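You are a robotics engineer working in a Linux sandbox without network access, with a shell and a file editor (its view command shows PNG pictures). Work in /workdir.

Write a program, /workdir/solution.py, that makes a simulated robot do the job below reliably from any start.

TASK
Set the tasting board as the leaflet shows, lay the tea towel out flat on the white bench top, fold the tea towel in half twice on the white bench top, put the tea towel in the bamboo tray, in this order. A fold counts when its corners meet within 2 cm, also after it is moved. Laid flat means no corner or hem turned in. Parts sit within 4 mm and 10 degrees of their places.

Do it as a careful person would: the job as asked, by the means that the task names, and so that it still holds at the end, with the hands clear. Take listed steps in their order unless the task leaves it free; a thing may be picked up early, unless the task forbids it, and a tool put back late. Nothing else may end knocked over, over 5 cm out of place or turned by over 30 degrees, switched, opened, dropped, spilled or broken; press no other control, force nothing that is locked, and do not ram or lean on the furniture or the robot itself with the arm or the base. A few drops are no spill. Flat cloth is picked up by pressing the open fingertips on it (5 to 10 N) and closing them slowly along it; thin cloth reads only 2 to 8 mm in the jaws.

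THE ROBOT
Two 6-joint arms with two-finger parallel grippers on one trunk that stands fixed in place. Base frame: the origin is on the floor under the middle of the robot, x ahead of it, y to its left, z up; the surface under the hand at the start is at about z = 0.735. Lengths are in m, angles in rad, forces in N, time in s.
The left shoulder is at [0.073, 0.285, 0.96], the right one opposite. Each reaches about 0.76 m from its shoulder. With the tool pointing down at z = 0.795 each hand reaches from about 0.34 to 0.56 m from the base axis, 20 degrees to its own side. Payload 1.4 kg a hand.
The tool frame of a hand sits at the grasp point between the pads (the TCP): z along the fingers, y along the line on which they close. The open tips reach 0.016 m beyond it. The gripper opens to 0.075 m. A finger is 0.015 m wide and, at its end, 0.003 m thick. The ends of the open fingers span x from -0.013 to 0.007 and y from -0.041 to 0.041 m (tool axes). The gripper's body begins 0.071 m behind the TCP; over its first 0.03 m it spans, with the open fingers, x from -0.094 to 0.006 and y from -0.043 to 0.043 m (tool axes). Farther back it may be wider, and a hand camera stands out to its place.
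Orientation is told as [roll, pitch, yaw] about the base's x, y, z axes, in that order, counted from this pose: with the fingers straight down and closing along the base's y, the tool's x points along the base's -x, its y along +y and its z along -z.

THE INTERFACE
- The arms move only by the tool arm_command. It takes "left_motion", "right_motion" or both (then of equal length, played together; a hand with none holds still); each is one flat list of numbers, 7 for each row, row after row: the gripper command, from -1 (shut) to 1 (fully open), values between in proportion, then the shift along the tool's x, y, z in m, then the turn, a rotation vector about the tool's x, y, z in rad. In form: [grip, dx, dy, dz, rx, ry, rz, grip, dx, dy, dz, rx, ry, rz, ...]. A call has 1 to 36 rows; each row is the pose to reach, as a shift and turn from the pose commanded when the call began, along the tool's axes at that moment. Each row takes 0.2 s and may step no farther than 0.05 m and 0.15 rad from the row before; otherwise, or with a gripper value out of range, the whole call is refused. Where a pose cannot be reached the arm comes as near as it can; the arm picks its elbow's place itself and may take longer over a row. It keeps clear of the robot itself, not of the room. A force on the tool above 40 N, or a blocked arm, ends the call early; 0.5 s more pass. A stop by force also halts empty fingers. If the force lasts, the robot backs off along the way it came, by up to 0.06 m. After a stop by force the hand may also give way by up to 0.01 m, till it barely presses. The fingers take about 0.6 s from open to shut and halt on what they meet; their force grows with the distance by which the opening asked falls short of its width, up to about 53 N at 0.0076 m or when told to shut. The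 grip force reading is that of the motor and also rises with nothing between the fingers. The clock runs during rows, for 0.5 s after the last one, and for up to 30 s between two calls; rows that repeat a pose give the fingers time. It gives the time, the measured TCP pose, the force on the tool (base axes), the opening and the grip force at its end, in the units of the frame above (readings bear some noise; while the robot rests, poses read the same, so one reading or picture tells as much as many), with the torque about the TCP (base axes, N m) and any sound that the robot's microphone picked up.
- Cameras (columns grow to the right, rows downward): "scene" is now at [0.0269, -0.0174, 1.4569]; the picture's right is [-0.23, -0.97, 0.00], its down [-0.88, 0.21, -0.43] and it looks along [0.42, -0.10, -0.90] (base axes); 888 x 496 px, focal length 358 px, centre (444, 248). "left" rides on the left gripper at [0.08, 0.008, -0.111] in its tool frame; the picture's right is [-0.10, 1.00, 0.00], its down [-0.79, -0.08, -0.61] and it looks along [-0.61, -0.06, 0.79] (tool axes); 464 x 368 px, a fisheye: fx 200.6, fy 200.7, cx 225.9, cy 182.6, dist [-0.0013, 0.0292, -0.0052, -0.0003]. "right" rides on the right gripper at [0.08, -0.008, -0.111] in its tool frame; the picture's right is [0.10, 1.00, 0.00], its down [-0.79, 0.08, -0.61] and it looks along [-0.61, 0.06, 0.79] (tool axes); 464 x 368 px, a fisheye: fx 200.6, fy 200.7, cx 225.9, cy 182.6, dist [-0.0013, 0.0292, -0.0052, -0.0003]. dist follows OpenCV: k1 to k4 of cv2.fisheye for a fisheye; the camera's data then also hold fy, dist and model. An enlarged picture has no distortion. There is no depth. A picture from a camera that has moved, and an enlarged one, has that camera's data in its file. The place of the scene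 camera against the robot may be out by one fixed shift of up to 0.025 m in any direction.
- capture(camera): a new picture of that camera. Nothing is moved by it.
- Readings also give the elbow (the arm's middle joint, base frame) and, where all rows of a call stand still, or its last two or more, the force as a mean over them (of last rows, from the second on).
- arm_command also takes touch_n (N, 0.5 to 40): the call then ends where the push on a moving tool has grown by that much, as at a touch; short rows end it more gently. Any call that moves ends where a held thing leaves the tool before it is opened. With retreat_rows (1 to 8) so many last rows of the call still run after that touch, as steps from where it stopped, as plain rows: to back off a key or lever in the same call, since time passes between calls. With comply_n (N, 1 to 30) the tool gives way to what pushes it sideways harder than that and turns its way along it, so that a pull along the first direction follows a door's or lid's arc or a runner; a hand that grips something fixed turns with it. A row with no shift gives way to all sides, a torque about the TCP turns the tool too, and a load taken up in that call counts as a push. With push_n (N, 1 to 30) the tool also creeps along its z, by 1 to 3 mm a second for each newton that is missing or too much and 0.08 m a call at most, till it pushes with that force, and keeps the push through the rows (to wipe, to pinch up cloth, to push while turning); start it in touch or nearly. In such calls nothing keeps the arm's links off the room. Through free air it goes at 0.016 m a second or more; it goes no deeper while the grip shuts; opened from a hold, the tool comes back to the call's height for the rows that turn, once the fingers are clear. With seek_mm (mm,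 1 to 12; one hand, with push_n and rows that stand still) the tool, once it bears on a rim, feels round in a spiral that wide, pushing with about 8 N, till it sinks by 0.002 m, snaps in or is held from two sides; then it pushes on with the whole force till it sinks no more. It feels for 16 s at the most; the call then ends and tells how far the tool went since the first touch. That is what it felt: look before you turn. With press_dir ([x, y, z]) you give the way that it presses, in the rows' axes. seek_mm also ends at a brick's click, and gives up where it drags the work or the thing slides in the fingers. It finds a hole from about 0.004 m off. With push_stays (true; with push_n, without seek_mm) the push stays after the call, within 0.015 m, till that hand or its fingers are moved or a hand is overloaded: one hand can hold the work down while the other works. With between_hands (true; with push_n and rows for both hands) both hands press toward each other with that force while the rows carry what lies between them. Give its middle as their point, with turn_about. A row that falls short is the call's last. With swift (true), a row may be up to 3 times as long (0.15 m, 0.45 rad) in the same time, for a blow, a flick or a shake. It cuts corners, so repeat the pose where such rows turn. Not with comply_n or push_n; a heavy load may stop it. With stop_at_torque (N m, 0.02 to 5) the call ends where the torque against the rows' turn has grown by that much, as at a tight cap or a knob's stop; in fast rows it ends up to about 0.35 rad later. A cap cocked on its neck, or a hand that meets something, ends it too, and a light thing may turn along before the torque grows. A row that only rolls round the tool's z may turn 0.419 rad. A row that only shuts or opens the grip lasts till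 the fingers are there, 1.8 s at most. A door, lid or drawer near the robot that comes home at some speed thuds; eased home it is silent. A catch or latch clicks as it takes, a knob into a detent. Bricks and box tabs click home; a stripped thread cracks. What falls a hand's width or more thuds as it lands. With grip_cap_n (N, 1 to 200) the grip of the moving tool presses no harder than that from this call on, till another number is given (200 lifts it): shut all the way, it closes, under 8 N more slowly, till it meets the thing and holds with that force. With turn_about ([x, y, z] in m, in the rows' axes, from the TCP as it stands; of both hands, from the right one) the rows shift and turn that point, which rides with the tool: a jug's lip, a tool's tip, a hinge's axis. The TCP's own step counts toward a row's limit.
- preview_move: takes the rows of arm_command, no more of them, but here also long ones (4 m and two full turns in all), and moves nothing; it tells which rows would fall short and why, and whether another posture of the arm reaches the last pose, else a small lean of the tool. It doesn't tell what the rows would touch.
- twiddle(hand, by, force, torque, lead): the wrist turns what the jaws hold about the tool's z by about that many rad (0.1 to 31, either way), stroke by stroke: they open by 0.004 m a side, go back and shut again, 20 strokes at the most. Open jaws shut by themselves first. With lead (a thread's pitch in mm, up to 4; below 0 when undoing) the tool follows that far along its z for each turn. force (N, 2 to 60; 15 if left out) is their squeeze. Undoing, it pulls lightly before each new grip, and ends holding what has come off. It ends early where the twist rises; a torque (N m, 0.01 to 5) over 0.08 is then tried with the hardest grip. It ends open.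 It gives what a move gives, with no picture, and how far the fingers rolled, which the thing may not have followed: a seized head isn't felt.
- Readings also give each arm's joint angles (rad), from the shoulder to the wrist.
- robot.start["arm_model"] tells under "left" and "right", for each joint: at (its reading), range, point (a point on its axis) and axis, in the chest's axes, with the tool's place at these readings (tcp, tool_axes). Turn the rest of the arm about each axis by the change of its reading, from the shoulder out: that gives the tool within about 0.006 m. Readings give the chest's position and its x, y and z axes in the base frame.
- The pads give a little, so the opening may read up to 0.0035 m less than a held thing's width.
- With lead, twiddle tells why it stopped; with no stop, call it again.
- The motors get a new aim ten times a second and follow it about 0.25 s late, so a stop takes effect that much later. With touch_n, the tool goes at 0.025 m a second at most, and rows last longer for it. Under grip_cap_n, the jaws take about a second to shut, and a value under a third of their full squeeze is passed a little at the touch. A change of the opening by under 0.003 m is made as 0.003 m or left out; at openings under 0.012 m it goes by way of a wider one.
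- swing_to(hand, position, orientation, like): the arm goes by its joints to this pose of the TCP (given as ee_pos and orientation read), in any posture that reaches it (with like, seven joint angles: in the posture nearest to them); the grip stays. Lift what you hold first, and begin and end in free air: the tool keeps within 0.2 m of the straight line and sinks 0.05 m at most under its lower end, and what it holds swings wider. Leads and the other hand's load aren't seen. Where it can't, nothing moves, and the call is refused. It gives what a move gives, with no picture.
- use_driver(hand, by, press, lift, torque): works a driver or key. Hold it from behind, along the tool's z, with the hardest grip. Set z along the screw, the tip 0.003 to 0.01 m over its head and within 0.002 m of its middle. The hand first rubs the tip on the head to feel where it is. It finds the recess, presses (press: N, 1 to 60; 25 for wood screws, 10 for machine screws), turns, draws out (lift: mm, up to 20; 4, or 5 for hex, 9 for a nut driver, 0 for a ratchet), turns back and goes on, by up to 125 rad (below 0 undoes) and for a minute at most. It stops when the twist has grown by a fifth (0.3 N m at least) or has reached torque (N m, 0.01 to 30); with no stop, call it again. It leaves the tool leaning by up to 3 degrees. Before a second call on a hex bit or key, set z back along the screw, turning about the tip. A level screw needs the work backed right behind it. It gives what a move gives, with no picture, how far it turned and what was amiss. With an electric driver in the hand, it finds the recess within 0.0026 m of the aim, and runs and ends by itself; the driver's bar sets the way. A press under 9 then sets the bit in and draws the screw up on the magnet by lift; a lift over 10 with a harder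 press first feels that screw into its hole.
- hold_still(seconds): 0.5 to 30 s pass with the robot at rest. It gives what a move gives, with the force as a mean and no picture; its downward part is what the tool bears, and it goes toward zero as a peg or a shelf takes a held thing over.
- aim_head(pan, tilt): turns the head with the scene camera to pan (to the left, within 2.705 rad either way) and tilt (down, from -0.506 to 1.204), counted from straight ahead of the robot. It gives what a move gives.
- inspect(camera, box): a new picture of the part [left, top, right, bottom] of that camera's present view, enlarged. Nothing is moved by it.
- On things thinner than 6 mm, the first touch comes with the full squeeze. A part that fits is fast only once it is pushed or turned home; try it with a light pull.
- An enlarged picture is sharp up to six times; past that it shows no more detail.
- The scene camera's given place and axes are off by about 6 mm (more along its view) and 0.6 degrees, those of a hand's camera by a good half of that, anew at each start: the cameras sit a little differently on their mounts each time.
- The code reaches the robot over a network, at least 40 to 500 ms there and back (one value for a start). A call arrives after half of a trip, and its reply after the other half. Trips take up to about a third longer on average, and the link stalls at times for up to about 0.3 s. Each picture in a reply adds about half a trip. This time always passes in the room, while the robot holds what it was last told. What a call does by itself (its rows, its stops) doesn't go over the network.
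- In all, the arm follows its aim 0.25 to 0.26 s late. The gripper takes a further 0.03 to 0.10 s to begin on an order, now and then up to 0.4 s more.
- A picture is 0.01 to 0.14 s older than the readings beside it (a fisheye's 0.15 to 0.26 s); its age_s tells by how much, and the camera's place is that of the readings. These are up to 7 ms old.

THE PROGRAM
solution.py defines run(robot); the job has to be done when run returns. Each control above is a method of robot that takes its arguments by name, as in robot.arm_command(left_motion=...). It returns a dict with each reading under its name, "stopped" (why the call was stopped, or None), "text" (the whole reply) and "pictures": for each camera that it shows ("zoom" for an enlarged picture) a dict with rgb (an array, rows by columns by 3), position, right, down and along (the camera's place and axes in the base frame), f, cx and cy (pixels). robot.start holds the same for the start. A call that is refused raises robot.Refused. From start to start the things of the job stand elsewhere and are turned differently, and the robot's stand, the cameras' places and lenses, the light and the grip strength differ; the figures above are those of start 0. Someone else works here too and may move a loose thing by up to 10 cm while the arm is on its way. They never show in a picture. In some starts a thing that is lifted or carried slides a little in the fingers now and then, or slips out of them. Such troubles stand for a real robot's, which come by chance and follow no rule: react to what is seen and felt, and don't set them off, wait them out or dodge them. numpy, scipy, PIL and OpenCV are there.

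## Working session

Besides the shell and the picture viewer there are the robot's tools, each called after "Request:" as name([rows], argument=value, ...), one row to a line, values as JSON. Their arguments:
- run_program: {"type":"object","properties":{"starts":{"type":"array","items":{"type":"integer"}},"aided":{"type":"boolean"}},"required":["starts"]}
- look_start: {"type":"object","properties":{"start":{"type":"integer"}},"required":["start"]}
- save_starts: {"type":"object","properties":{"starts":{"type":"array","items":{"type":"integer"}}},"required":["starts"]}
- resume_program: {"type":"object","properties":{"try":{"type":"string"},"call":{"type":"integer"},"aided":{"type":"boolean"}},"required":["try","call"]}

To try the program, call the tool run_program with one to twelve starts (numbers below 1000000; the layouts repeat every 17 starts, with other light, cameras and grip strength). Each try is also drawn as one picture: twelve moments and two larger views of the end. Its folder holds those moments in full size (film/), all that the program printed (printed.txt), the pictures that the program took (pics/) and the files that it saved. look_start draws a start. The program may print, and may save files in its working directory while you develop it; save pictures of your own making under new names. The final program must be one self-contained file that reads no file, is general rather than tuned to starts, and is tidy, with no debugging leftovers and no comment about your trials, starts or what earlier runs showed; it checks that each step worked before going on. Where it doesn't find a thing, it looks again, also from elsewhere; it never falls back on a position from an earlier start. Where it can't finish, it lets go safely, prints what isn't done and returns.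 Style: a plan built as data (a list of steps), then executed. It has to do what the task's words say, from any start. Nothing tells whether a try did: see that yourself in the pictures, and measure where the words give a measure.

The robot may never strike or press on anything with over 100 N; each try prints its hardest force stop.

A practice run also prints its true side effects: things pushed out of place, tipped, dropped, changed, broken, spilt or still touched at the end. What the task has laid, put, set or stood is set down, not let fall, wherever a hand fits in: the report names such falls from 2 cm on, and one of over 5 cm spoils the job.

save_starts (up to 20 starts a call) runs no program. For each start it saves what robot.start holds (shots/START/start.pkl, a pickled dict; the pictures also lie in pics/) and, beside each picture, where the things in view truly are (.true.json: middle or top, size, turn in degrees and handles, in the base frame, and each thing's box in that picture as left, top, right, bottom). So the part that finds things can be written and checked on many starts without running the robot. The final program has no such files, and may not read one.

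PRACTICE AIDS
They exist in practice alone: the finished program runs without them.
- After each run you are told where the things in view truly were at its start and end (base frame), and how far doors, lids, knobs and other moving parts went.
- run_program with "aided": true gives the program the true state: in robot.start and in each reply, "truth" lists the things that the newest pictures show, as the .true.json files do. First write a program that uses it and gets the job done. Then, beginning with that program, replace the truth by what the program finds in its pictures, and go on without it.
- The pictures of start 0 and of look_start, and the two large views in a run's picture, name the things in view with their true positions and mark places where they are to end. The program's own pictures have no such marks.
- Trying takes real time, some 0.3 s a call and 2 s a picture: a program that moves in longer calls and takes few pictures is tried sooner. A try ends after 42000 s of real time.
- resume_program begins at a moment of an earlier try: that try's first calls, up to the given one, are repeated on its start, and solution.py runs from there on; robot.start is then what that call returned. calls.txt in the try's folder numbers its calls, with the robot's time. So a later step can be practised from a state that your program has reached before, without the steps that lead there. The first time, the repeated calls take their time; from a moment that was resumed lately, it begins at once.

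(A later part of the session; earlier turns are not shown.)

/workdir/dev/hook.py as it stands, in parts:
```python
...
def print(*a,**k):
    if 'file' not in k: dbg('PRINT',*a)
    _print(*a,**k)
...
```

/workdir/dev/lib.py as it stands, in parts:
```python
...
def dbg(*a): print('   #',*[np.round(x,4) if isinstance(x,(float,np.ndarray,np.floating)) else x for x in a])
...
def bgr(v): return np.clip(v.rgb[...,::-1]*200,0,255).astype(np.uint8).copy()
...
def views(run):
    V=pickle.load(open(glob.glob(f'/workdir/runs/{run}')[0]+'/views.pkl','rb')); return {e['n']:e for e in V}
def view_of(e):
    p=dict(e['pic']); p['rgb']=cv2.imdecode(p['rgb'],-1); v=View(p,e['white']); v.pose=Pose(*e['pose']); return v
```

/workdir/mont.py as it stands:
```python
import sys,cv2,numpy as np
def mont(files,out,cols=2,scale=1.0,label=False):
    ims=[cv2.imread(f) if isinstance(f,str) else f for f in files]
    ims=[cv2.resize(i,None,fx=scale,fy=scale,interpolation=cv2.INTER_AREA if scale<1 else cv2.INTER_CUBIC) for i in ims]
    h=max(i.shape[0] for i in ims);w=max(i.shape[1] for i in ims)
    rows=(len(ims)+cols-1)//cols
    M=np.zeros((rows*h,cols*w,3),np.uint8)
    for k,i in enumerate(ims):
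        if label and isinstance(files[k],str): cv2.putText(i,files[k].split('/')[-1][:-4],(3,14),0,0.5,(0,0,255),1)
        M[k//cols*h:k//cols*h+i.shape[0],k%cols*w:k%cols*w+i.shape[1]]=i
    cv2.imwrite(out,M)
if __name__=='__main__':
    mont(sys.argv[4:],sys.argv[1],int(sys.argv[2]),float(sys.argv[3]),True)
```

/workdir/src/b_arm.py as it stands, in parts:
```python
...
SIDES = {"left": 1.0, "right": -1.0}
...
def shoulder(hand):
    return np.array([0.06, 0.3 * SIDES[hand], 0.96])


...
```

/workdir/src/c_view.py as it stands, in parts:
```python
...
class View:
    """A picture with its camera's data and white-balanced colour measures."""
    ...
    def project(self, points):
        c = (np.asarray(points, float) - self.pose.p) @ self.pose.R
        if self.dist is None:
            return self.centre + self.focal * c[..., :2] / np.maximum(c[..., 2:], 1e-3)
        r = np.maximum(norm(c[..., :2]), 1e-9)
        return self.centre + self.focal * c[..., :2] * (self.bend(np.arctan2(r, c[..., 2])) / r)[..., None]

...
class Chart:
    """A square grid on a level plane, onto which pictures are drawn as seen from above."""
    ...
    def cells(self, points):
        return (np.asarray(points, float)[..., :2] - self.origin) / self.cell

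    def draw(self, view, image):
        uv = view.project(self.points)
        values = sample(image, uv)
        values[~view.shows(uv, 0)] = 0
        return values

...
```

```bash
cd /workdir; cat src/h_cloth.py src/i_towel.py dev/x1.py dev/hook.py dev/build.py dev/lib.py dev/show.py
```

```text
# ---------------------------------------------------------------- seeing the towel

class Cloth:
    """The towel as the scene camera sees it, drawn from above. line: its outline, counterclockwise, 1 mm a step."""

    def __init__(self, job):
        rig = job.rig
        view = rig.look("scene")
        chart = Chart(WORK_MIDDLE, 0.75, 0.004)
        mask = (chart.draw(view, is_cloth(view)) > 0.5) & (beyond_edge(job.bench, BENCH_HALF, chart.points) < 0.03)
        found = blobs(closed(opened(mask, 1), 3), 0.003 / chart.cell ** 2)
        if not found:
            raise Trouble("the tea towel isn't in view")
        points = chart.points[found[0]]
        low, high = points.min(0), points.max(0)
        self.chart = Chart((low + high) / 2, (high - low).max() / 2 + 0.04, 0.001, BENCH_Z + 0.001)
        self.view = rig.zoom("scene", view, np.concatenate([points + 0.025 * way for way in (*np.eye(3), *-np.eye(3))]))
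        teal = self.chart.draw(self.view, self.view.teal)
        inside = opened(teal > 0.05, 2)
        self.mask = ndimage.binary_fill_holes(blobs(teal > 0.45 * np.median(teal[inside]), 100)[0])
        self.light = self.chart.draw(self.view, self.view.light)
        self.area = self.mask.sum() * self.chart.cell ** 2
        self.middle = self.chart.points[self.mask].mean(0)[:2]
        line = ndimage.gaussian_filter1d(self.chart.place(outline(self.mask)), 1.2, axis=0, mode="wrap")
        if cv2.contourArea(line.astype(np.float32), True) < 0:
            line = line[::-1]
        run = np.concatenate([[0], np.cumsum(norm(np.roll(line, -1, 0) - line))])
        steps = np.arange(0, run[-1], 0.001)
        self.line = np.stack([np.interp(steps, run[:-1], column, period=run[-1]) for column in line.T], 1)

    def legs(self, steps):
        """The directions from each point of the outline to those so many steps back and ahead."""
        return [unit(np.roll(self.line, k, 0) - self.line) for k in (steps, -steps)]

    def angles(self, steps):
        """The outline's inner angle at each point, measured over so many steps."""
        back, ahead = self.legs(steps)
        return (np.arctan2(back[:, 1], back[:, 0]) - np.arctan2(ahead[:, 1], ahead[:, 0])) % (2 * np.pi)

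    def outward(self, steps):
        """The heading that halves the outer angle at each point."""
        ahead = self.legs(steps)[1]
        return np.arctan2(ahead[:, 1], ahead[:, 0]) + self.angles(steps) / 2 + np.pi

    def edge_near(self, point, reach):
        """The outline round a point, with that point as its origin."""
        back, ahead = self.legs(3)
        along = lifted(unit(ahead - back), 0.0)
        edge = Edge(lifted(self.line - point[:2], 0.0), along, np.cross(along, UP), "teal", 0.03)
        return part_of(edge, (norm(edge.points) < reach) & (np.arange(len(along)) % 3 == 0))

    def box(self):
        """The smallest rectangle round the outline: its corners, counterclockwise."""
        corners = cv2.boxPoints(cv2.minAreaRect(self.line.astype(np.float32))).astype(float)
        return corners if cv2.contourArea(corners.astype(np.float32), True) > 0 else corners[::-1]
# ---------------------------------------------------------------- handling the towel

PINCH_FORCE, LAYER = 7.0, 0.0018
Pinch = namedtuple("Pinch", "ease hand spot yaw lean opening")


def tips_at(point, yaw, lean, roll=0.0):
    """The tool's pose with the lowest edge of its fingertips at a point."""
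    R = tool_axes(yaw, lean, roll)
    return Pose(np.asarray(point, float) - R @ [0.0065 * np.clip(4 * lean, -1, 1), 0, TIP], R)


def lean_of(pose):
    return math.asin(pose.R[2, 0] * -1)


def tips_of(pose):
    return pose([0.0065 * np.clip(4 * lean_of(pose), -1, 1), 0, TIP])


def leaning(rig, hand, point, yaw, least=0.0, roll=0.0):
    """The most upright pose, from a least lean on, in which a hand easily has its fingertips at a point."""
    most = np.interp(point[2], [BENCH_Z, BENCH_Z + 0.1], [0.75, 1.3])
    poses = [tips_at(point, yaw, lean, roll) for lean in np.arange(min(least, most), most + 0.01, 0.05)]
    return max(poses, key=lambda pose: min(rig.slack(hand, pose), 0.6))


def gap_to_other(job, hand, tool, balls):
    """How near balls on this tool come to the other hand as it stands."""
    other = hand_balls(job.rig.width(OTHER[hand]))
    apart = norm(tool(balls[:, :3])[:, None] - job.rig.pose(OTHER[hand])(other[:, :3]))
    return (apart - balls[:, 3:] - other[:, 3]).min()


def choose_pinch(job, hand, spot, closing, opening, leeway=0.3):
    """The best way for a hand to pinch at a spot, closing along about this heading."""
    room, balls, options = Room(job.blocks()), hand_balls(opening), []
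    for half, turn, lean in itertools.product((0, np.pi), (0, -0.5, 0.5, -1, 1), LEANS):
        yaw = wrap(closing + np.pi / 2 + half + turn * leeway)
        tool = tips_at(at(spot, BENCH_Z), yaw, lean)
        reach = min(job.rig.slack(hand, tool), job.rig.slack(hand, tool.shifted(0.05 * UP)) + 0.15) / 0.7
        if reach > 0:
            clear = min(room.gap(tool, balls) / 0.012, (gap_to_other(job, hand, tool, balls) - 0.015) / 0.02)
            cost = 0.4 * lean ** 2 + 0.2 * turn ** 2 + 0.12 * abs(wrap(yaw - facing_out(hand, spot)))
            options.append(Pinch(min(reach, clear, 1.0) - cost - 3 * (clear < 0.1), hand, np.array(spot), yaw, lean, opening))
    return max(options, key=lambda option: option.ease, default=Pinch(-9.0, hand, spot, 0.0, 0.0, opening))


def sight_cloth(job, hand, cloth, spot, reach, shift):
    """Sets a hand right by the towel's outline round a spot, as both cameras see it."""
    view, edge, known = job.hand_view(hand), cloth.edge_near(spot, reach), upright(at(spot, BENCH_Z + 0.001))
    fit = fit_pose([view], lambda eye, _: [edge], known, [*shift, 0.004, 0.004, 0.015], [0.012, 0.008, 0.005, 0.003],
                   [job.finger_mask(hand, view)], near=0.002)
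    dbg("cloth seen", hand, (fit.pose.p - known.p) * 1e3, np.degrees(rotvec(fit.pose.R)), fit.share)
    if fit.share > 0.45:
        job.rig.register(hand, [view], fit.pose, known)
    return fit.share > 0.45


def tune(job, hand):
    """Has a hand look at the tray or the board, unless it has been set right by one of them."""
    if hand in job.sighted:
        return
    slab = min((slab for slab in (job.tray, job.board) if slab), key=lambda s: norm((s.p - shoulder(hand))[:2]))
    yaw = facing_out(hand, slab.p)
    job.come_to(hand, drawn_in(job.rig, hand, Pose(at(slab.p[:2] - 0.06 * heading(yaw), 0.87), tool_axes(yaw, 0.1)), 0.4), 0.05)
    view = job.hand_view(hand)
    if slab is job.tray:
        job.sight_tray(hand, view)
    else:
        job.sight_board(hand, view, job.on_board())


def pinch(job, cloth, how, reach):
    """Presses the open fingertips on the towel and shuts them; gives the number of layers in the pleat."""
    rig, hand = job.rig, how.hand
    tool = tips_at(at(how.spot, BENCH_Z + 0.001), how.yaw, how.lean)
    job.come_to(hand, drawn_in(rig, hand, tool.shifted(0.045 * UP), 0.05), how.opening)
    sight_cloth(job, hand, cloth, how.spot, reach, [0.006, 0.006, 0.003])
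    for _ in range(3):
        rig.move({hand: [tool.shifted(0.02 * UP), tool]}, pace=0.012, force=-PINCH_FORCE * UP)
        sunk = tool.p[2] - rig.pose(hand).p[2]
        rig.offset[hand] = rig.offset[hand] + sunk * UP
        sight_cloth(job, hand, cloth, how.spot, reach, [0.005, 0.005, 0.0005])
        dbg("pressed", hand, sunk * 1e3, (rig.pose(hand).p - tool.p) * 1e3, rig.state[hand + "_contact_force"])
        if norm((rig.pose(hand).p - tool.p)[:2]) < 0.005:
            break
        rig.move({hand: [rig.pose(hand).shifted(0.02 * UP)]})
    rig.grip([hand], 0.0, rows=SHUT_ROWS, grip_cap_n=200)
    rig.move({hand: [rig.pose(hand).shifted(0.012 * UP)]})
    dbg("pinched", hand, rig.width(hand))
    return round(rig.width(hand) / LAYER)


SHUT_ROWS = 3


def span(rig):
    return norm(tips_of(rig.pose("left")) - tips_of(rig.pose("right")))


def both_at(rig, middle, yaw, apart, least=0.0, toe=0.0):
    """Poses for both hands side by side, facing along yaw and turned toward each other by toe."""
    return {hand: leaning(rig, hand, middle + side * apart / 2 * at(across(heading(yaw)), 0), yaw - side * toe, least)
            for hand, side in SIDES.items()}


def move_both(rig, stations, **options):
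    rig.move({hand: [station[hand] for station in stations] for hand in SIDES}, **options)


def release(job, hands, opening=0.035):
    rig = job.rig
    rig.grip(hands, opening, rows=2)
    rig.move({hand: [drawn_in(rig, hand, rig.pose(hand).shifted(0.06 * UP), 0.02)] for hand in hands}, pace=0.02)
import os,re as _re
def true_towel(tag=''):
    t=[x for x in _S.get('truth') or [] if x['name']=='tea towel' and 'own_corners' in x]
    if not t: dbg('TRUE none',tag); return None,0
    C=np.array(t[0]['own_corners']); dbg('TRUE',tag,t[0].get('lies_open'),t[0]['top_z'],C.tolist(),'sides',norm(C-np.roll(C,-1,0)),'diag',norm(C[:2]-C[2:])); return C,t[0].get('lies_open')
def look_cloth(job,tag):
    job.park(); c=Cloth(job); C,op=true_towel(tag); b=c.box(); dbg('cloth area',c.area,'box',norm(b-np.roll(b,-1,0))); return c,C,op
def vertex(c,P,shift):
    a=c.angles(10); d=norm(c.line-(P[:2]+shift)); k=np.argmin(a+np.maximum(d-0.008,0)*120)
    return c.line[k],c.outward(14)[k],d[k],a[k]
def spread(job,c,C,shift,Y,V,attempt):
    rig=job.rig
    vs=[vertex(c,P,shift) for P in C]
    dbg('vertices',*[(round(v[2],3),round(np.degrees(v[3]))) for v in vs])
    q=[v[2]*60+abs(v[3]-1.65) for v in vs]
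    i=min(range(4),key=lambda i:q[i]+q[(i+1)%4]+2*abs(unit(vs[i][0]-vs[(i+1)%4][0])[0])*(norm(vs[i][0]-vs[(i+1)%4][0])>0.18)); pair=sorted([vs[i],vs[(i+1)%4]],key=lambda v:-v[0][1]); dbg('pair',i)
    for hand,(p,out,_,_) in zip(SIDES,pair):
        how=choose_pinch(job,hand,p-V['inset']*heading(out),out+V['turn'],V['w'],0.5); dbg('how',*how)
        if how.ease<-2: raise Trouble('no pinch')
        n=pinch(job,c,how,0.05)
        if n<1: raise Trouble('missed')
        t=tips_of(rig.pose(hand))
        if hand=='left':
            away=max(0.17-(t[1]-pair[1][0][1]),0)
            rig.move({hand:[leaning(rig,hand,at(t,0.79),how.yaw,how.lean),leaning(rig,hand,at(t+[0,away,0],0.80),facing_out(hand,t)*0.5+0.5*how.yaw,how.lean)]})
    m=(tips_of(rig.pose('left'))+tips_of(rig.pose('right')))/2; s=float(np.clip(span(rig),0.17,0.2))
    dbg('span',span(rig))
    rig.move({h:[leaning(rig,h,at(tips_of(rig.pose(h)),0.84),tool_yaw(rig.pose(h)),lean_of(rig.pose(h)))] for h in SIDES})
    Z=1.06; xs=0.5
    move_both(rig,[both_at(rig,np.array([m[0]*0.5+0.25,m[1]*0.5+Y*0.5,0.95]),0,s,0.5,0.3),both_at(rig,np.array([xs,Y,Z]),0,s,0.8,0.3)])
    for want in np.arange(0.22,0.37,0.025):
        move_both(rig,[both_at(rig,np.array([xs,Y,Z]),0,want,0.8,0.3)],pace=0.01)
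        dbg('stretch',want,span(rig),rig.state['left_contact_force'],rig.state['right_contact_force'],rig.width('left'),rig.width('right'))
        if want-span(rig)>0.016: break
    s=span(rig)
    v=rig.look('scene'); rig.zoom('scene',v,np.array([[xs,Y+dy,z] for dy in(-.22,.22) for z in(0.72,1.1)])); true_towel('hung')
    if min(rig.width(h) for h in SIDES)<0.0008: raise Trouble('lost')
    xn=V['xn']; xf=min(xn+0.42,0.70)
    if V['lay']=='toward':
        path=[(xf,Z-0.02,0.9),(xf-0.05,0.99,0.85),(xn+0.16,0.84,0.55),(xn+0.06,0.77,0.3),(xn+0.02,0.755,0.15),(xn,0.745,0.1)]
    else:
        path=[(0.27,Z,0.7),(0.30,0.98,0.6),(xn+0.13,0.84,0.5),(xn+0.22,0.77,0.5),(xn+0.25,0.755,0.5),(xn+0.27,0.745,0.5)]
    st=[both_at(rig,np.array([x,Y,z]),0,s+0.004,l,0.3) for x,z,l in path]
    dbg('slacks',[[round(rig.slack(h,p[h]),1) for h in SIDES] for p in st])
    move_both(rig,st[:1]); rig.grip(SIDES,0,rows=3); move_both(rig,st[1:],pace=0.025)
    dbg('laid',span(rig),tips_of(rig.pose('left')),tips_of(rig.pose('right')))
    v=rig.look('scene'); true_towel('laid')
    release(job,list(SIDES))
def frame(c):
    b=c.box(); k=np.argmin(b[:,0]+b[:,1]); b=np.roll(b,-k,0)   # near right, far right, far left, near left
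    return b,unit(b[1]-b[0]),unit(b[3]-b[0])
def fold1(job,c,V):
    rig=job.rig; b,f,l=frame(c); a,e=V['f1']; mode=V['m1']; hows={}; goal={}
    for hand,far,near,side in(('left',b[2],b[3],1),('right',b[1],b[0],-1)):
        spot=far-a*f-side*e*l
        closing=bearing({'edge':l,'bis':f+side*l,'perp':f}[mode])
        how=hows[hand]=choose_pinch(job,hand,spot,closing,V['w1'],0.2); dbg('how',*how)
        if pinch(job,c,how,0.12)<1: raise Trouble('missed far corner')
        goal[hand]=near+a*f-side*e*l
    st=[]
    for t in np.linspace(0,np.pi,9)[1:-1]:
        st.append({})
        for h in SIDES:
            p=hows[h].spot+(goal[h]-hows[h].spot)*(1-math.cos(t))/2
            st[-1][h]=leaning(rig,h,at(p,BENCH_Z+0.012+V['h1']*norm(goal[h]-hows[h].spot)*math.sin(t)**1.3),hows[h].yaw,hows[h].lean+(V['l1']-hows[h].lean)*t/np.pi)
    st.append({h:leaning(rig,h,at(goal[h],BENCH_Z+0.025),hows[h].yaw,V['l1']) for h in SIDES})
    move_both(rig,st,pace=0.025)
    for h,near in(('left',b[3]),('right',b[0])): sight_cloth(job,h,c,near,0.07,[0.005,0.005,0.002])
    move_both(rig,[{h:leaning(rig,h,at(goal[h],BENCH_Z+0.006),hows[h].yaw,V['l1']) for h in SIDES}],pace=0.008)
    for h in SIDES: job.hand_view(h); dbg('at goal',h,(tips_of(rig.pose(h))-at(goal[h],BENCH_Z))*1e3)
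    rig.look('scene'); true_towel('fold1 held')
    release(job,list(SIDES))
def fold2(job,c,V):
    rig=job.rig; b,f,l=frame(c); a=V['a2']; s=V['s2']; hand=V['hand2']; side=SIDES[hand]
    src,dst=(b[3],b[0]) if side>0 else (b[0],b[3])
    spot=src+s*f-side*a*l; goal=dst+s*f+side*a*l
    how=choose_pinch(job,hand,spot,bearing({'edge':f,'perp':l,'bis':f-side*l}[V['m2']]),V['w2'],0.2); dbg('how',*how)
    if pinch(job,c,how,0.07)<1: raise Trouble('missed')
    st=[leaning(rig,hand,at(spot+(goal-spot)*(1-math.cos(t))/2,BENCH_Z+0.015+0.33*norm(goal-spot)*math.sin(t)**1.3),how.yaw,how.lean) for t in np.linspace(0,np.pi,9)[1:-1]]
    st.append(leaning(rig,hand,at(goal,BENCH_Z+0.03),how.yaw,how.lean)); dbg('slacks',[round(rig.slack(hand,p),1) for p in st])
    rig.move({hand:st},pace=0.025); sight_cloth(job,hand,c,dst,0.07,[0.005,0.005,0.002])
    rig.move({hand:[leaning(rig,hand,at(goal,BENCH_Z+0.008),how.yaw,how.lean)]},pace=0.008); job.hand_view(hand)
    dbg('at goal',(tips_of(rig.pose(hand))-at(goal,BENCH_Z))*1e3,rig.width(hand)); rig.look('scene'); true_towel('fold2 held')
    release(job,[hand])
def main(robot):
    job=Job(robot); rig=job.rig
    carry_out(job,PLAN[0])
    B=np.array([t for t in _S['truth'] if t['name']=='tasting board'][0]['centre']) if any(t['name']=='tasting board' for t in _S['truth']) else None
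    rig.look('scene'); B=np.array([t for t in _S['truth'] if t['name']=='tasting board'][0]['centre']); shift=(job.board.p-B)[:2]; dbg('shift',shift)
    ok=[]
    for step in PLAN[1:6]:
        dbg('STEP',step.name); ok.append(carry_out(job,step._replace(tries=3)))
        if not ok[-1] and 'teapot' in step.name: break
    print('tea',ok,rig.state['clock'])
    job.survey(); job.rig.look('scene')
    dbg('layout',layout_no(),os.getcwd()); P=VARIANTS.get(layout_no(),{}); V=dict(inset=0.012,w=0.04,turn=0,lay='toward',f1=(0.012,0.025),m1='edge',w1=0.04,h1=0.33,l1=0.15,a2=0.025,s2=0.065,m2='perp',w2=0.04,hand2='left'); V.update(P)
    x0=job.bench.p[0]-0.34; V['xn']=max(x0+0.05,0.315); Y=float(np.clip(0,job.board.p[1]+0.29,job.tray.p[1]-0.29)); dbg('STEP towel',V,Y)
    for hand in SIDES:
        try: tune(job,hand)
        except Trouble as t: print('tune',t)
    def safe(f,*a):
        try: f(job,*a); return True
        except Trouble as t:
            print(f.__name__,str(t)[:100])
            with contextlib.suppress(Trouble):
                rig.move({h:[leaning(rig,h,at(tips_of(rig.pose(h))*[0,1,0]+[min(rig.pose(h).p[0],0.5),0,0],0.79),tool_yaw(rig.pose(h)),0.3)] for h in SIDES if rig.width(h)<0.02 and rig.width(h)>0.0008} or {'left':[rig.pose('left')]})
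            with contextlib.suppress(Trouble): release(job,list(SIDES))
    for attempt in range(4):
        c,C,op=look_cloth(job,'look'); b=c.box()
        print('open',op)
        if op>0.93: break
        if attempt==3: return
        safe(spread,c,C,shift,Y,V,attempt)
    if not safe(fold1,c,V): return
    c,C,op=look_cloth(job,'fold1'); print('fold1',np.sort(norm(C[:,None]-C)[np.triu_indices(4,1)])[:2])
    if not safe(fold2,c,V): return
    c,C,op=look_cloth(job,'fold2'); print('fold2',np.sort(norm(C[:,None]-C)[np.triu_indices(4,1)]))
VARIANTS={
 2:dict(),
 3:dict(inset=0.025,w=0.035,m1='bis',f1=(0.012,0.012),m2='edge',a2=0.015),
 4:dict(lay='away',m1='edge',f1=(0.012,0.01),m2='bis',a2=0.02,s2=0.02),
 5:dict(turn=np.pi/2,inset=0.02,w=0.04,m1='perp',f1=(0.012,0.015),m2='perp',a2=0.012),
 9:dict(m1='bis',f1=(0.02,0.02),m2='edge',a2=0.015,s2=0.03,hand2='right'),
 10:dict(lay='away',inset=0.025,w=0.035,m2='perp',a2=0.035,w2=0.06,hand2='right'),
 16:dict(m1='edge',f1=(0.008,0.012),w1=0.035,h1=0.25,m2='perp',s2=0.02,a2=0.02),
 6:dict(m1='perp',f1=(0.025,0.015),w1=0.035,m2='edge',a2=0.015,w2=0.06),
}
import time as _time, pickle as _pickle, traceback as _tb
np.set_printoptions(precision=3,suppress=True,linewidth=200)
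_log=open('dbg.txt','w'); _S=dict(n=0,rig=None,t0=_time.time(),views=[])
def dbg(*a):
    r=_S['rig']; t=r.state.get('clock',0) if r else 0
    print(f"{_S['n']:4d} {t:6.1f}",*[np.round(x,4) if isinstance(x,(float,np.ndarray,np.floating)) else x for x in a],file=_log,flush=True)
_call=Rig.call
def _c(self,tool,**k):
    _S['rig']=self; r=_call(self,tool,**k); _S['n']+=1
    if r.get('truth') is not None: _S['truth']=r['truth']
    return r
Rig.call=_c
_view=Rig.view
def _v(self,camera,picture,white=None):
    v=_view(self,camera,picture,white)
    _S['views'].append(dict(n=_S['n'],cam=camera,pic={k:(cv2.imencode('.png',x)[1] if k=='rgb' else x) for k,x in picture.items()},white=v.white,pose=tuple(v.pose),truth=_S.get('truth'),tools={h:tuple(self.pose(h)) for h in SIDES},state={k:x for k,x in self.state.items() if k not in('pictures','text','truth','arm_model')}))
    return v
Rig.view=_v
_print=print
def print(*a,**k):
    if 'file' not in k: dbg('PRINT',*a)
    _print(*a,**k)
_run=run
def run(robot):
    try: globals().get('main',_run)(robot)
    except Exception:
        dbg(_tb.format_exc()); _print(_tb.format_exc()[-600:])
    finally:
        _pickle.dump(_S['views'],open('views.pkl','wb')); _print('real',int(_time.time()-_S['t0']),'clock',_S['rig'].state.get('clock'),'calls',_S['n'])
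"""build.py [final | extra.py ...]: joins src/ into solution.py"""
import sys,glob,re
src='\n\n'.join(open(f).read() for f in sorted(glob.glob('/workdir/src/*.py')))
if sys.argv[1:]==['final']:
    src=re.sub(r'(?m)^ *(else:\n *)?dbg\(.*\n(?= *\S|\n)',lambda m:'',src) if False else src
    src=re.sub(r'(?m)^( *)else:\n\1    dbg\(.*\n(?!\1    )','',src)
    src=re.sub(r'(?m)^ *dbg\(.*\n','',src)
else:
    src+='\n\n'+open('/workdir/dev/hook.py').read()+''.join('\n\n'+open(f).read() for f in sys.argv[1:])
compile(src,'solution.py','exec')
open('/workdir/solution.py','w').write(src); print(len(src.splitlines()),'lines')
import glob as _g
def dbg(*a): print('   #',*[np.round(x,4) if isinstance(x,(float,np.ndarray,np.floating)) else x for x in a])
for _f in sorted(_g.glob('/workdir/src/*.py')):
    exec(compile(open(_f).read(),_f,'exec'))
import pickle,sys,glob
sys.path.insert(0,'/workdir')
from mont import mont
np.set_printoptions(precision=4,suppress=True,linewidth=170)
def bgr(v): return np.clip(v.rgb[...,::-1]*200,0,255).astype(np.uint8).copy()
def dots(im,uv,c=(0,0,255),r=1):
    for p in np.asarray(uv).reshape(-1,2):
        if np.all(np.abs(p)<5000): cv2.circle(im,(int(round(p[0]*16)),int(round(p[1]*16))),int(r*16),c,-1,cv2.LINE_AA,4)
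    return im
def tr(e,name): return [t for t in e['truth'] if t['name']==name and 'centre' in t]
def views(run):
    V=pickle.load(open(glob.glob(f'/workdir/runs/{run}')[0]+'/views.pkl','rb')); return {e['n']:e for e in V}
def view_of(e):
    p=dict(e['pic']); p['rgb']=cv2.imdecode(p['rgb'],-1); v=View(p,e['white']); v.pose=Pose(*e['pose']); return v
from lib import *
# show.py cols scale run:n,n,n run:n ...
ims=[]
for a in sys.argv[3:]:
    run,ns=a.split(':'); V=views(run)
    for n in ns.split(','):
        k=min(V,key=lambda k:abs(k-int(n))); e=V[k]; v=view_of(e); im=np.clip(v.rgb[...,::-1]*230,0,255).astype(np.uint8).copy()
        t=[x for x in e['truth'] or [] if x['name']=='tea towel' and 'own_corners' in x]
        if t:
            for i,p in enumerate(v.project(t[0]['own_corners'])):
                if np.abs(p).max()<3000: cv2.putText(im,str(i),(int(p[0])-4,int(p[1])+4),0,.45,(0,0,255),1)
        s=464/im.shape[1]; s=min(s,368/im.shape[0]); im=cv2.resize(im,None,fx=s,fy=s,interpolation=cv2.INTER_AREA)
        cv2.putText(im,f"{run[-7:]} {k} {e['cam']}",(3,14),0,.55,(0,0,255),1); ims.append(im)
mont(ims,'../pics/a.png',int(sys.argv[1]),float(sys.argv[2]))
```

```bash
cd /workdir; grep -n "" runs/010_start2/dbg.txt | sed -n '/STEP towel/,$p' | cut -c1-230 | head -70; ls runs/010_start2 runs/010_start2/film
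```

```text
178: 284  256.7 STEP towel {'inset': 0.012, 'w': 0.04, 'turn': 0, 'lay': 'toward', 'f1': (0.012, 0.025), 'm1': 'edge', 'w1': 0.04, 'h1': 0.33, 'l1': 0.15, 'a2': 0.025, 's2': 0.065, 'm2': 'perp', 'w2': 0.04, 'hand2': 'left', 'xn': 
179: 288  262.6 fingers left [0.001 0.003 0.001] 0.9062
180: 288  262.6 slab seen [-17.335  -8.822 -10.095] [-1.004  4.094 -1.513] 0.9565
181: 292  265.9 TRUE look 0.31 0.778 [[0.49, 0.129, 0.736], [0.442, 0.027, 0.736], [0.551, -0.079, 0.736], [0.539, 0.075, 0.736]] sides [0.113 0.152 0.154 0.073] diag [0.217 0.108]
182: 292  265.9 cloth area 0.0263 box [0.192 0.205 0.192 0.205]
183: 292  265.9 PRINT open 0.31
184: 292  265.9 vertices (np.float64(0.019), 130) (np.float64(0.013), 139) (np.float64(0.024), 179) (np.float64(0.002), 112)
185: 292  265.9 pair 3
186: 292  265.9 how 0.9513 left [0.499 0.096] -0.2377 0.25 0.04
187: 296  271.3 cloth seen left [ 8.165  5.362 -2.938] [0.02  0.05  0.605] 0.2188
188: 299  274.5 cloth seen left [-10.871   5.749  -0.132] [0.011 0.014 0.071] 0.2885
189: 299  274.5 pressed left -6.6818 [-0.127 -0.701 -0.1  ] [-2.0, 0.3, 11.8]
190: 301  277.8 pinched left 0.0024
191: 302  279.9 how 0.6179 right [0.538 0.058] 0.4069 0.62 0.04
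192: 306  285.1 cloth seen right [-8.801  5.799 -0.763] [ 0.003 -0.002 -0.09 ] 0.2041
193: 309  288.8 cloth seen right [-3.696  3.512 -0.009] [ 0.013 -0.003 -0.163] 0.2093
194: 309  288.8 pressed right 1.05 [-1.829 -0.714  0.2  ] [-4.0, -1.9, 8.7]
195: 311  297.2 pinched right 0.0021
196: 311  297.2 span 0.1967
197: 314  302.5 stretch 0.22 0.2181 [5.5, -3.5, 3.3] [2.6, 3.5, 2.9] 0.0024 0.0021
198: 315  303.5 stretch 0.245 0.2356 [1.6, -2.3, 0.9] [5.2, 4.3, 3.2] 0.0024 0.0021
199: 316  304.6 stretch 0.27 0.2448 [5.1, -4.8, 3.2] [3.8, 4.1, 3.2] 0.0024 0.0021
200: 318  304.6 TRUE hung 0.15 1.092 [[0.483, 0.12, 1.041], [0.476, 0.018, 0.854], [0.499, -0.115, 0.949], [0.503, -0.04, 0.936]] sides [0.213 0.165 0.076 0.192] diag [0.253 0.104]
201: 318  304.6 slacks [[0.9, 0.7], [1.0, 0.9], [4.5, 4.4], [np.float64(5.5), np.float64(5.6)], [np.float64(5.0), np.float64(5.1)], [np.float64(5.0), np.float64(5.1)]]
202: 321  313.1 laid 0.237 [0.321 0.118 0.744] [ 0.322 -0.118  0.746]
203: 322  313.1 TRUE laid 0.48 0.775 [[0.313, 0.13, 0.737], [0.497, 0.026, 0.74], [0.408, -0.137, 0.738], [0.44, -0.037, 0.738]] sides [0.211 0.186 0.105 0.21 ] diag [0.283 0.085]
204: 330  323.4 TRUE look 0.53 0.767 [[0.302, 0.141, 0.739], [0.494, 0.017, 0.739], [0.408, -0.147, 0.738], [0.439, -0.047, 0.738]] sides [0.229 0.185 0.105 0.233] diag [0.307 0.084]
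205: 330  323.4 cloth area 0.0448 box [0.249 0.27  0.249 0.27 ]
206: 330  323.4 PRINT open 0.53
207: 330  323.4 vertices (np.float64(0.002), 81) (np.float64(0.002), 103) (np.float64(0.006), 180) (np.float64(0.018), 181)
208: 330  323.4 pair 0
209: 330  323.4 how 0.9918 left [0.296 0.127] -0.5642 0.0 0.04
210: 334  328.9 cloth seen left [ 3.561  0.279 -0.442] [-0.005  0.003  0.161] 0.3443
211: 337  331.9 cloth seen left [1.079 1.455 0.041] [-0.006  0.011  0.163] 0.4098
212: 337  331.9 pressed left -1.9107 [-1.675  1.657  0.   ] [-0.2, -0.2, 12.7]
213: 339  340.1 pinched left 0.0021
214: 340  341.6 how 0.7389 right [0.484 0.01 ] 1.558 0.5 0.04
215: 340  341.6 PRINT spread swing_to was refused: it found no way there; nothing moved
216: 348  350.2 TRUE look 0.53 0.762 [[0.304, 0.208, 0.736], [0.483, 0.056, 0.739], [0.371, -0.092, 0.738], [0.419, 0.0, 0.738]] sides [0.235 0.186 0.104 0.238] diag [0.307 0.085]
217: 348  350.2 cloth area 0.0443 box [0.253 0.258 0.253 0.258]
218: 348  350.2 PRINT open 0.53
219: 348  350.2 vertices (np.float64(0.004), 126) (np.float64(0.002), 101) (np.float64(0.004), 179) (np.float64(0.017), 180)
220: 348  350.2 pair 0
221: 348  350.2 how 0.9819 left [0.296 0.195] -0.572 0.0 0.04
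222: 352  355.6 cloth seen left [-1.665 -6.537  0.253] [ 0.002 -0.     0.006] 0.2667
223: 355  358.6 cloth seen left [-2.842 -6.026  0.037] [ 0.007 -0.001 -0.225] 0.3409
224: 355  358.6 pressed left 0.5 [-3.024  0.996  0.1  ] [0.9, 0.9, 10.4]
225: 357  366.5 pinched left 0.0035
226: 358  367.7 how 0.7635 right [0.472 0.051] 1.4266 0.5 0.04
227: 362  372.8 cloth seen right [0. 0. 0.] [0. 0. 0.] 0.0
228: 365  376.5 cloth seen right [0. 0. 0.] [0. 0. 0.] 0.0
229: 365  376.5 pressed right -1.0412 [-3.97 -1.95  0.  ] [-4.1, -2.3, 10.7]
230: 367  379.1 pinched right 0.0
231: 367  379.1 PRINT spread missed
232: 376  390.4 TRUE look 0.53 0.762 [[0.294, 0.26, 0.739], [0.471, 0.113, 0.739], [0.362, -0.041, 0.738], [0.409, 0.052, 0.738]] sides [0.23  0.189 0.104 0.238] diag [0.309 0.087]
233: 376  390.4 cloth area 0.044 box [0.25  0.265 0.25  0.265]
234: 376  390.4 PRINT open 0.53
runs/010_start2:
calls.txt
dbg.txt
film
film.png
pics
printed.txt
solution.py
views.pkl

runs/010_start2/film:
00_0s.png
01_14s.png
02_50s.png
03_68s.png
04_92s.png
05_124s.png
06_156s.png
07_215s.png
08_258s.png
09_305s.png
10_390s.png
11_391s.png
```

View /workdir/start0/pics/000_scene.png

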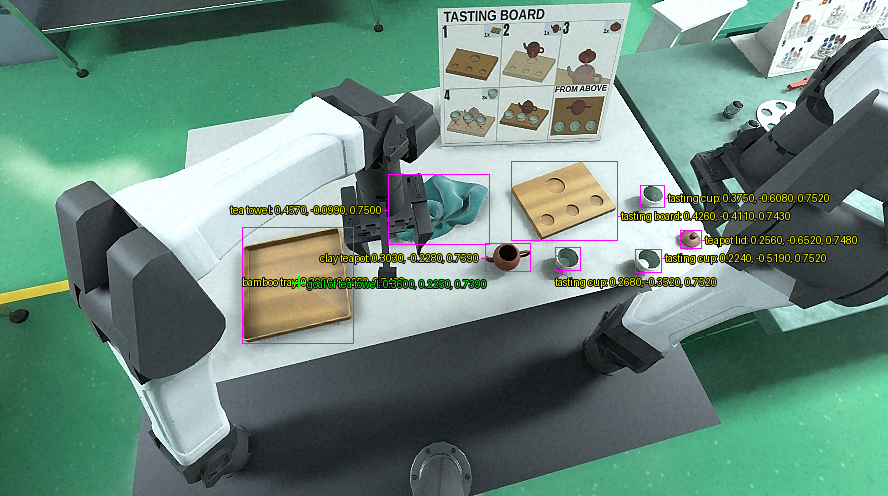

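```bash
cd /workdir/dev; cat > t11.py <<'E'
from lib import *
ims=[]
for run in ['010_start2','010_start3','010_start4','010_start5','010_start9','010_start16']:
    L=[l.split() for l in open(f'/workdir/runs/{run}/dbg.txt') if 'TRUE look' in l or 'TRUE hung' in l]
    V=views(run)
    for l in L[:4]:
        k=int(l[0]); e=V[k]; v=view_of(e); im=np.clip(v.rgb[...,::-1]*260,0,255).astype(np.uint8).copy()
        t=[x for x in e['truth'] or [] if x['name']=='tea towel' and 'own_corners' in x]
        if t:
            for i,p in enumerate(v.project(t[0]['own_corners'])):
                if np.abs(p).max()<3000: cv2.putText(im,str(i),(int(p[0])-8,int(p[1])+8),0,.9,(0,0,255),2)
        s=min(400/im.shape[1],300/im.shape[0]); im=cv2.resize(im,None,fx=s,fy=s,interpolation=cv2.INTER_AREA)
        cv2.putText(im,f"{run[-7:]} {k} {l[3]} {l[4]}",(3,14),0,.5,(0,0,255),1); ims.append(im)
print(len(ims))
mont(ims,'../pics/a.png',4,1.0)
E
python3 t11.py
```

```text
15
```

View /workdir/pics/a.png

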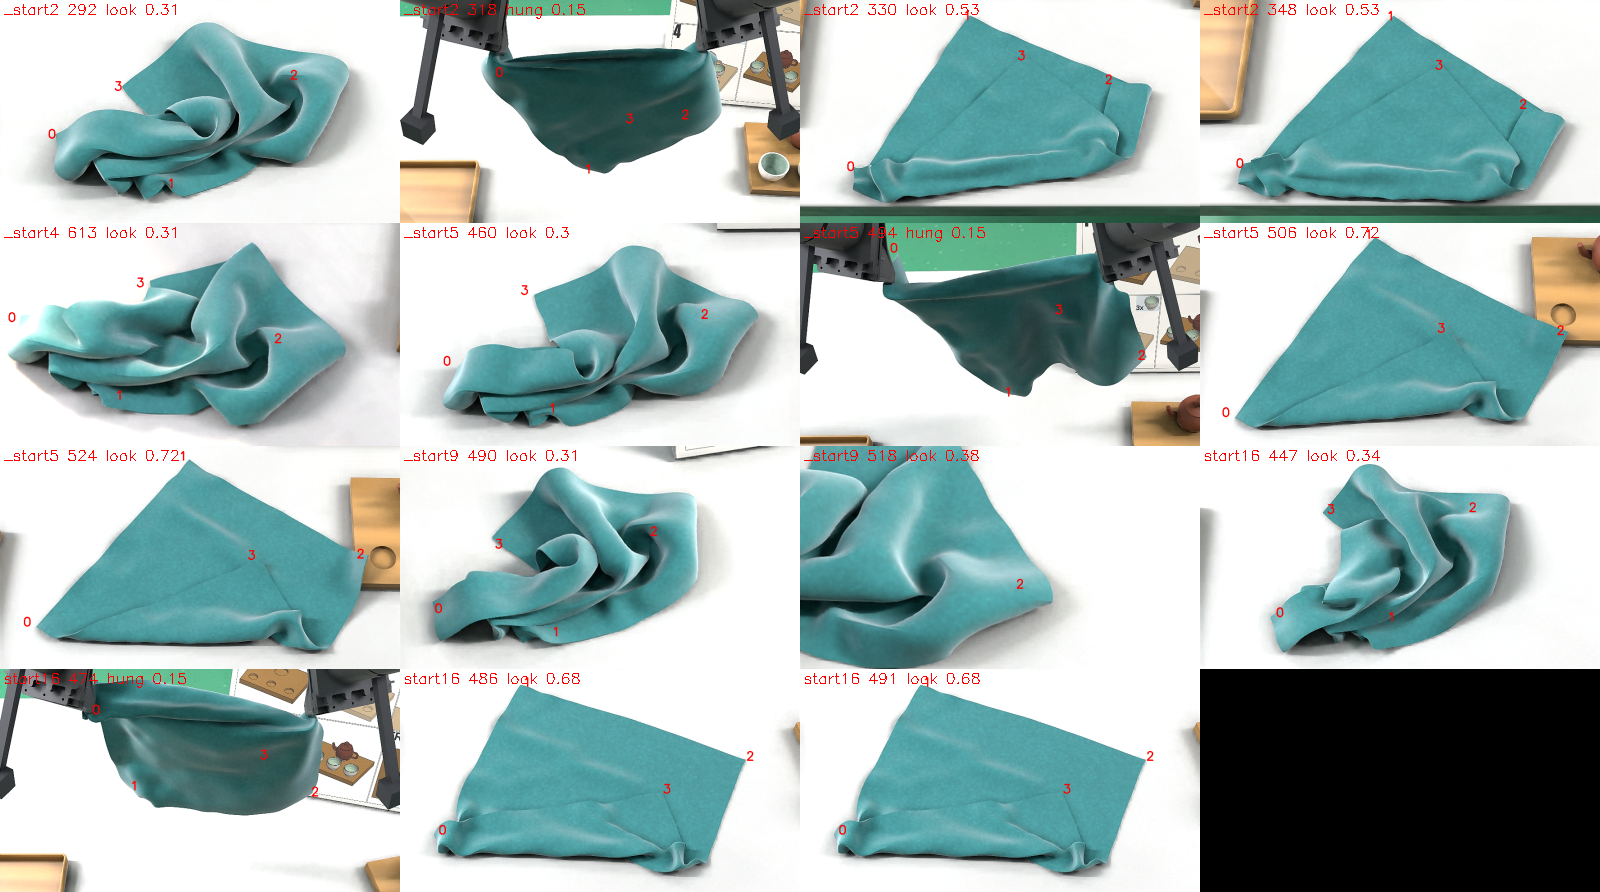

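```bash
cd /workdir/dev; python3 -c "import mujoco" 2>&1 | tail -1; nproc; cat > t12.py <<'E'
from lib import *
import json
ims=[]
for s in range(17):
    st=pickle.load(open(f'/workdir/shots/{s}/start.pkl','rb'))
    v=View(st['pictures']['scene'])
    T=json.load(open(glob.glob(f'/workdir/shots/{s}/pics/*scene*.true.json')[0]))
    if s==0: print(json.dumps(T)[:1500])
    ch=Chart([0.45,0.0],0.75,0.003)
    im=ch.draw(v,bgr(v).astype(np.float32)).astype(np.uint8)
    for h in SIDES:
        for r in (0.485,0.61): cv2.circle(im,tuple(ch.cells(shoulder(h)).astype(int).tolist()),int(r/ch.cell),(255,0,0),1)
    cv2.polylines(im,[ch.cells(np.array([[0.3,-.145],[.59,-.145],[.59,.145],[.3,.145]])).astype(np.int32)],True,(0,0,255),1)
    cv2.polylines(im,[ch.cells(np.array([[0.16,-.425],[.16,.425],[-.2,.425],[-.2,-.425]])).astype(np.int32)],True,(0,255,255),1)
    im=np.ascontiguousarray(im.transpose(1,0,2)[::-1,::-1][60:400,30:470]); cv2.putText(im,str(s),(3,24),0,.9,(0,0,255),2); ims.append(im)
mont(ims,'../pics/a.png',4,0.9)
E
python3 t12.py
```

```text
2
{"time_s": 0.0, "things": [{"name": "tasting board", "centre": [0.426, -0.411, 0.743], "size": [0.2, 0.15, 0.016], "yaw": -80.0, "tilt": 0, "foot_top_z": [0.735, 0.751], "box": [511, 161, 617, 240]}, {"name": "clay teapot", "centre": [0.303, -0.228, 0.759], "size": [0.104, 0.058, 0.048], "yaw": -94.0, "tilt": 0, "foot_top_z": [0.735, 0.783], "box": [485, 243, 530, 271]}, {"name": "teapot lid", "centre": [0.256, -0.652, 0.748], "size": [0.044, 0.044, 0.027], "yaw": 47.0, "tilt": 0, "foot_top_z": [0.735, 0.762], "box": [680, 230, 701, 248]}, {"name": "tasting cup", "centre": [0.224, -0.519, 0.752], "size": [0.05, 0.05, 0.035], "yaw": -142.0, "tilt": 0, "foot_top_z": [0.735, 0.77], "box": [635, 249, 661, 272]}, {"name": "tasting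 cup", "centre": [0.268, -0.352, 0.752], "size": [0.05, 0.05, 0.035], "yaw": -75.0, "tilt": 0, "foot_top_z": [0.735, 0.77], "box": [555, 247, 580, 270]}, {"name": "tasting cup", "centre": [0.375, -0.608, 0.752], "size": [0.05, 0.05, 0.035], "yaw": 158.0, "tilt": 0, "foot_top_z": [0.735, 0.77], "box": [640, 185, 664, 207]}, {"name": "tea towel", "centre": [0.457, -0.099, 0.75], "corners": [[0.522, -0.215, 0.74], [0.465, 0.023, 0.736], [0.423, 0.022, 0.741], [0.473, -0.235, 0.746]], "top_z": 0.779, "own_corners": [[0.465, 0.023, 0.736], [0.414, -0.08, 0.736], [0.498, -0.199, 0.736], [0.527, -0.047, 0.736]], "lies_open": 0.32, "box": [388, 174, 489, 244]}, {"name": "white bench top", "top": [0.52, -0.11, 0.735], "size": [1.16, 0.68], "yaw": -90.0}, {"name": 
```

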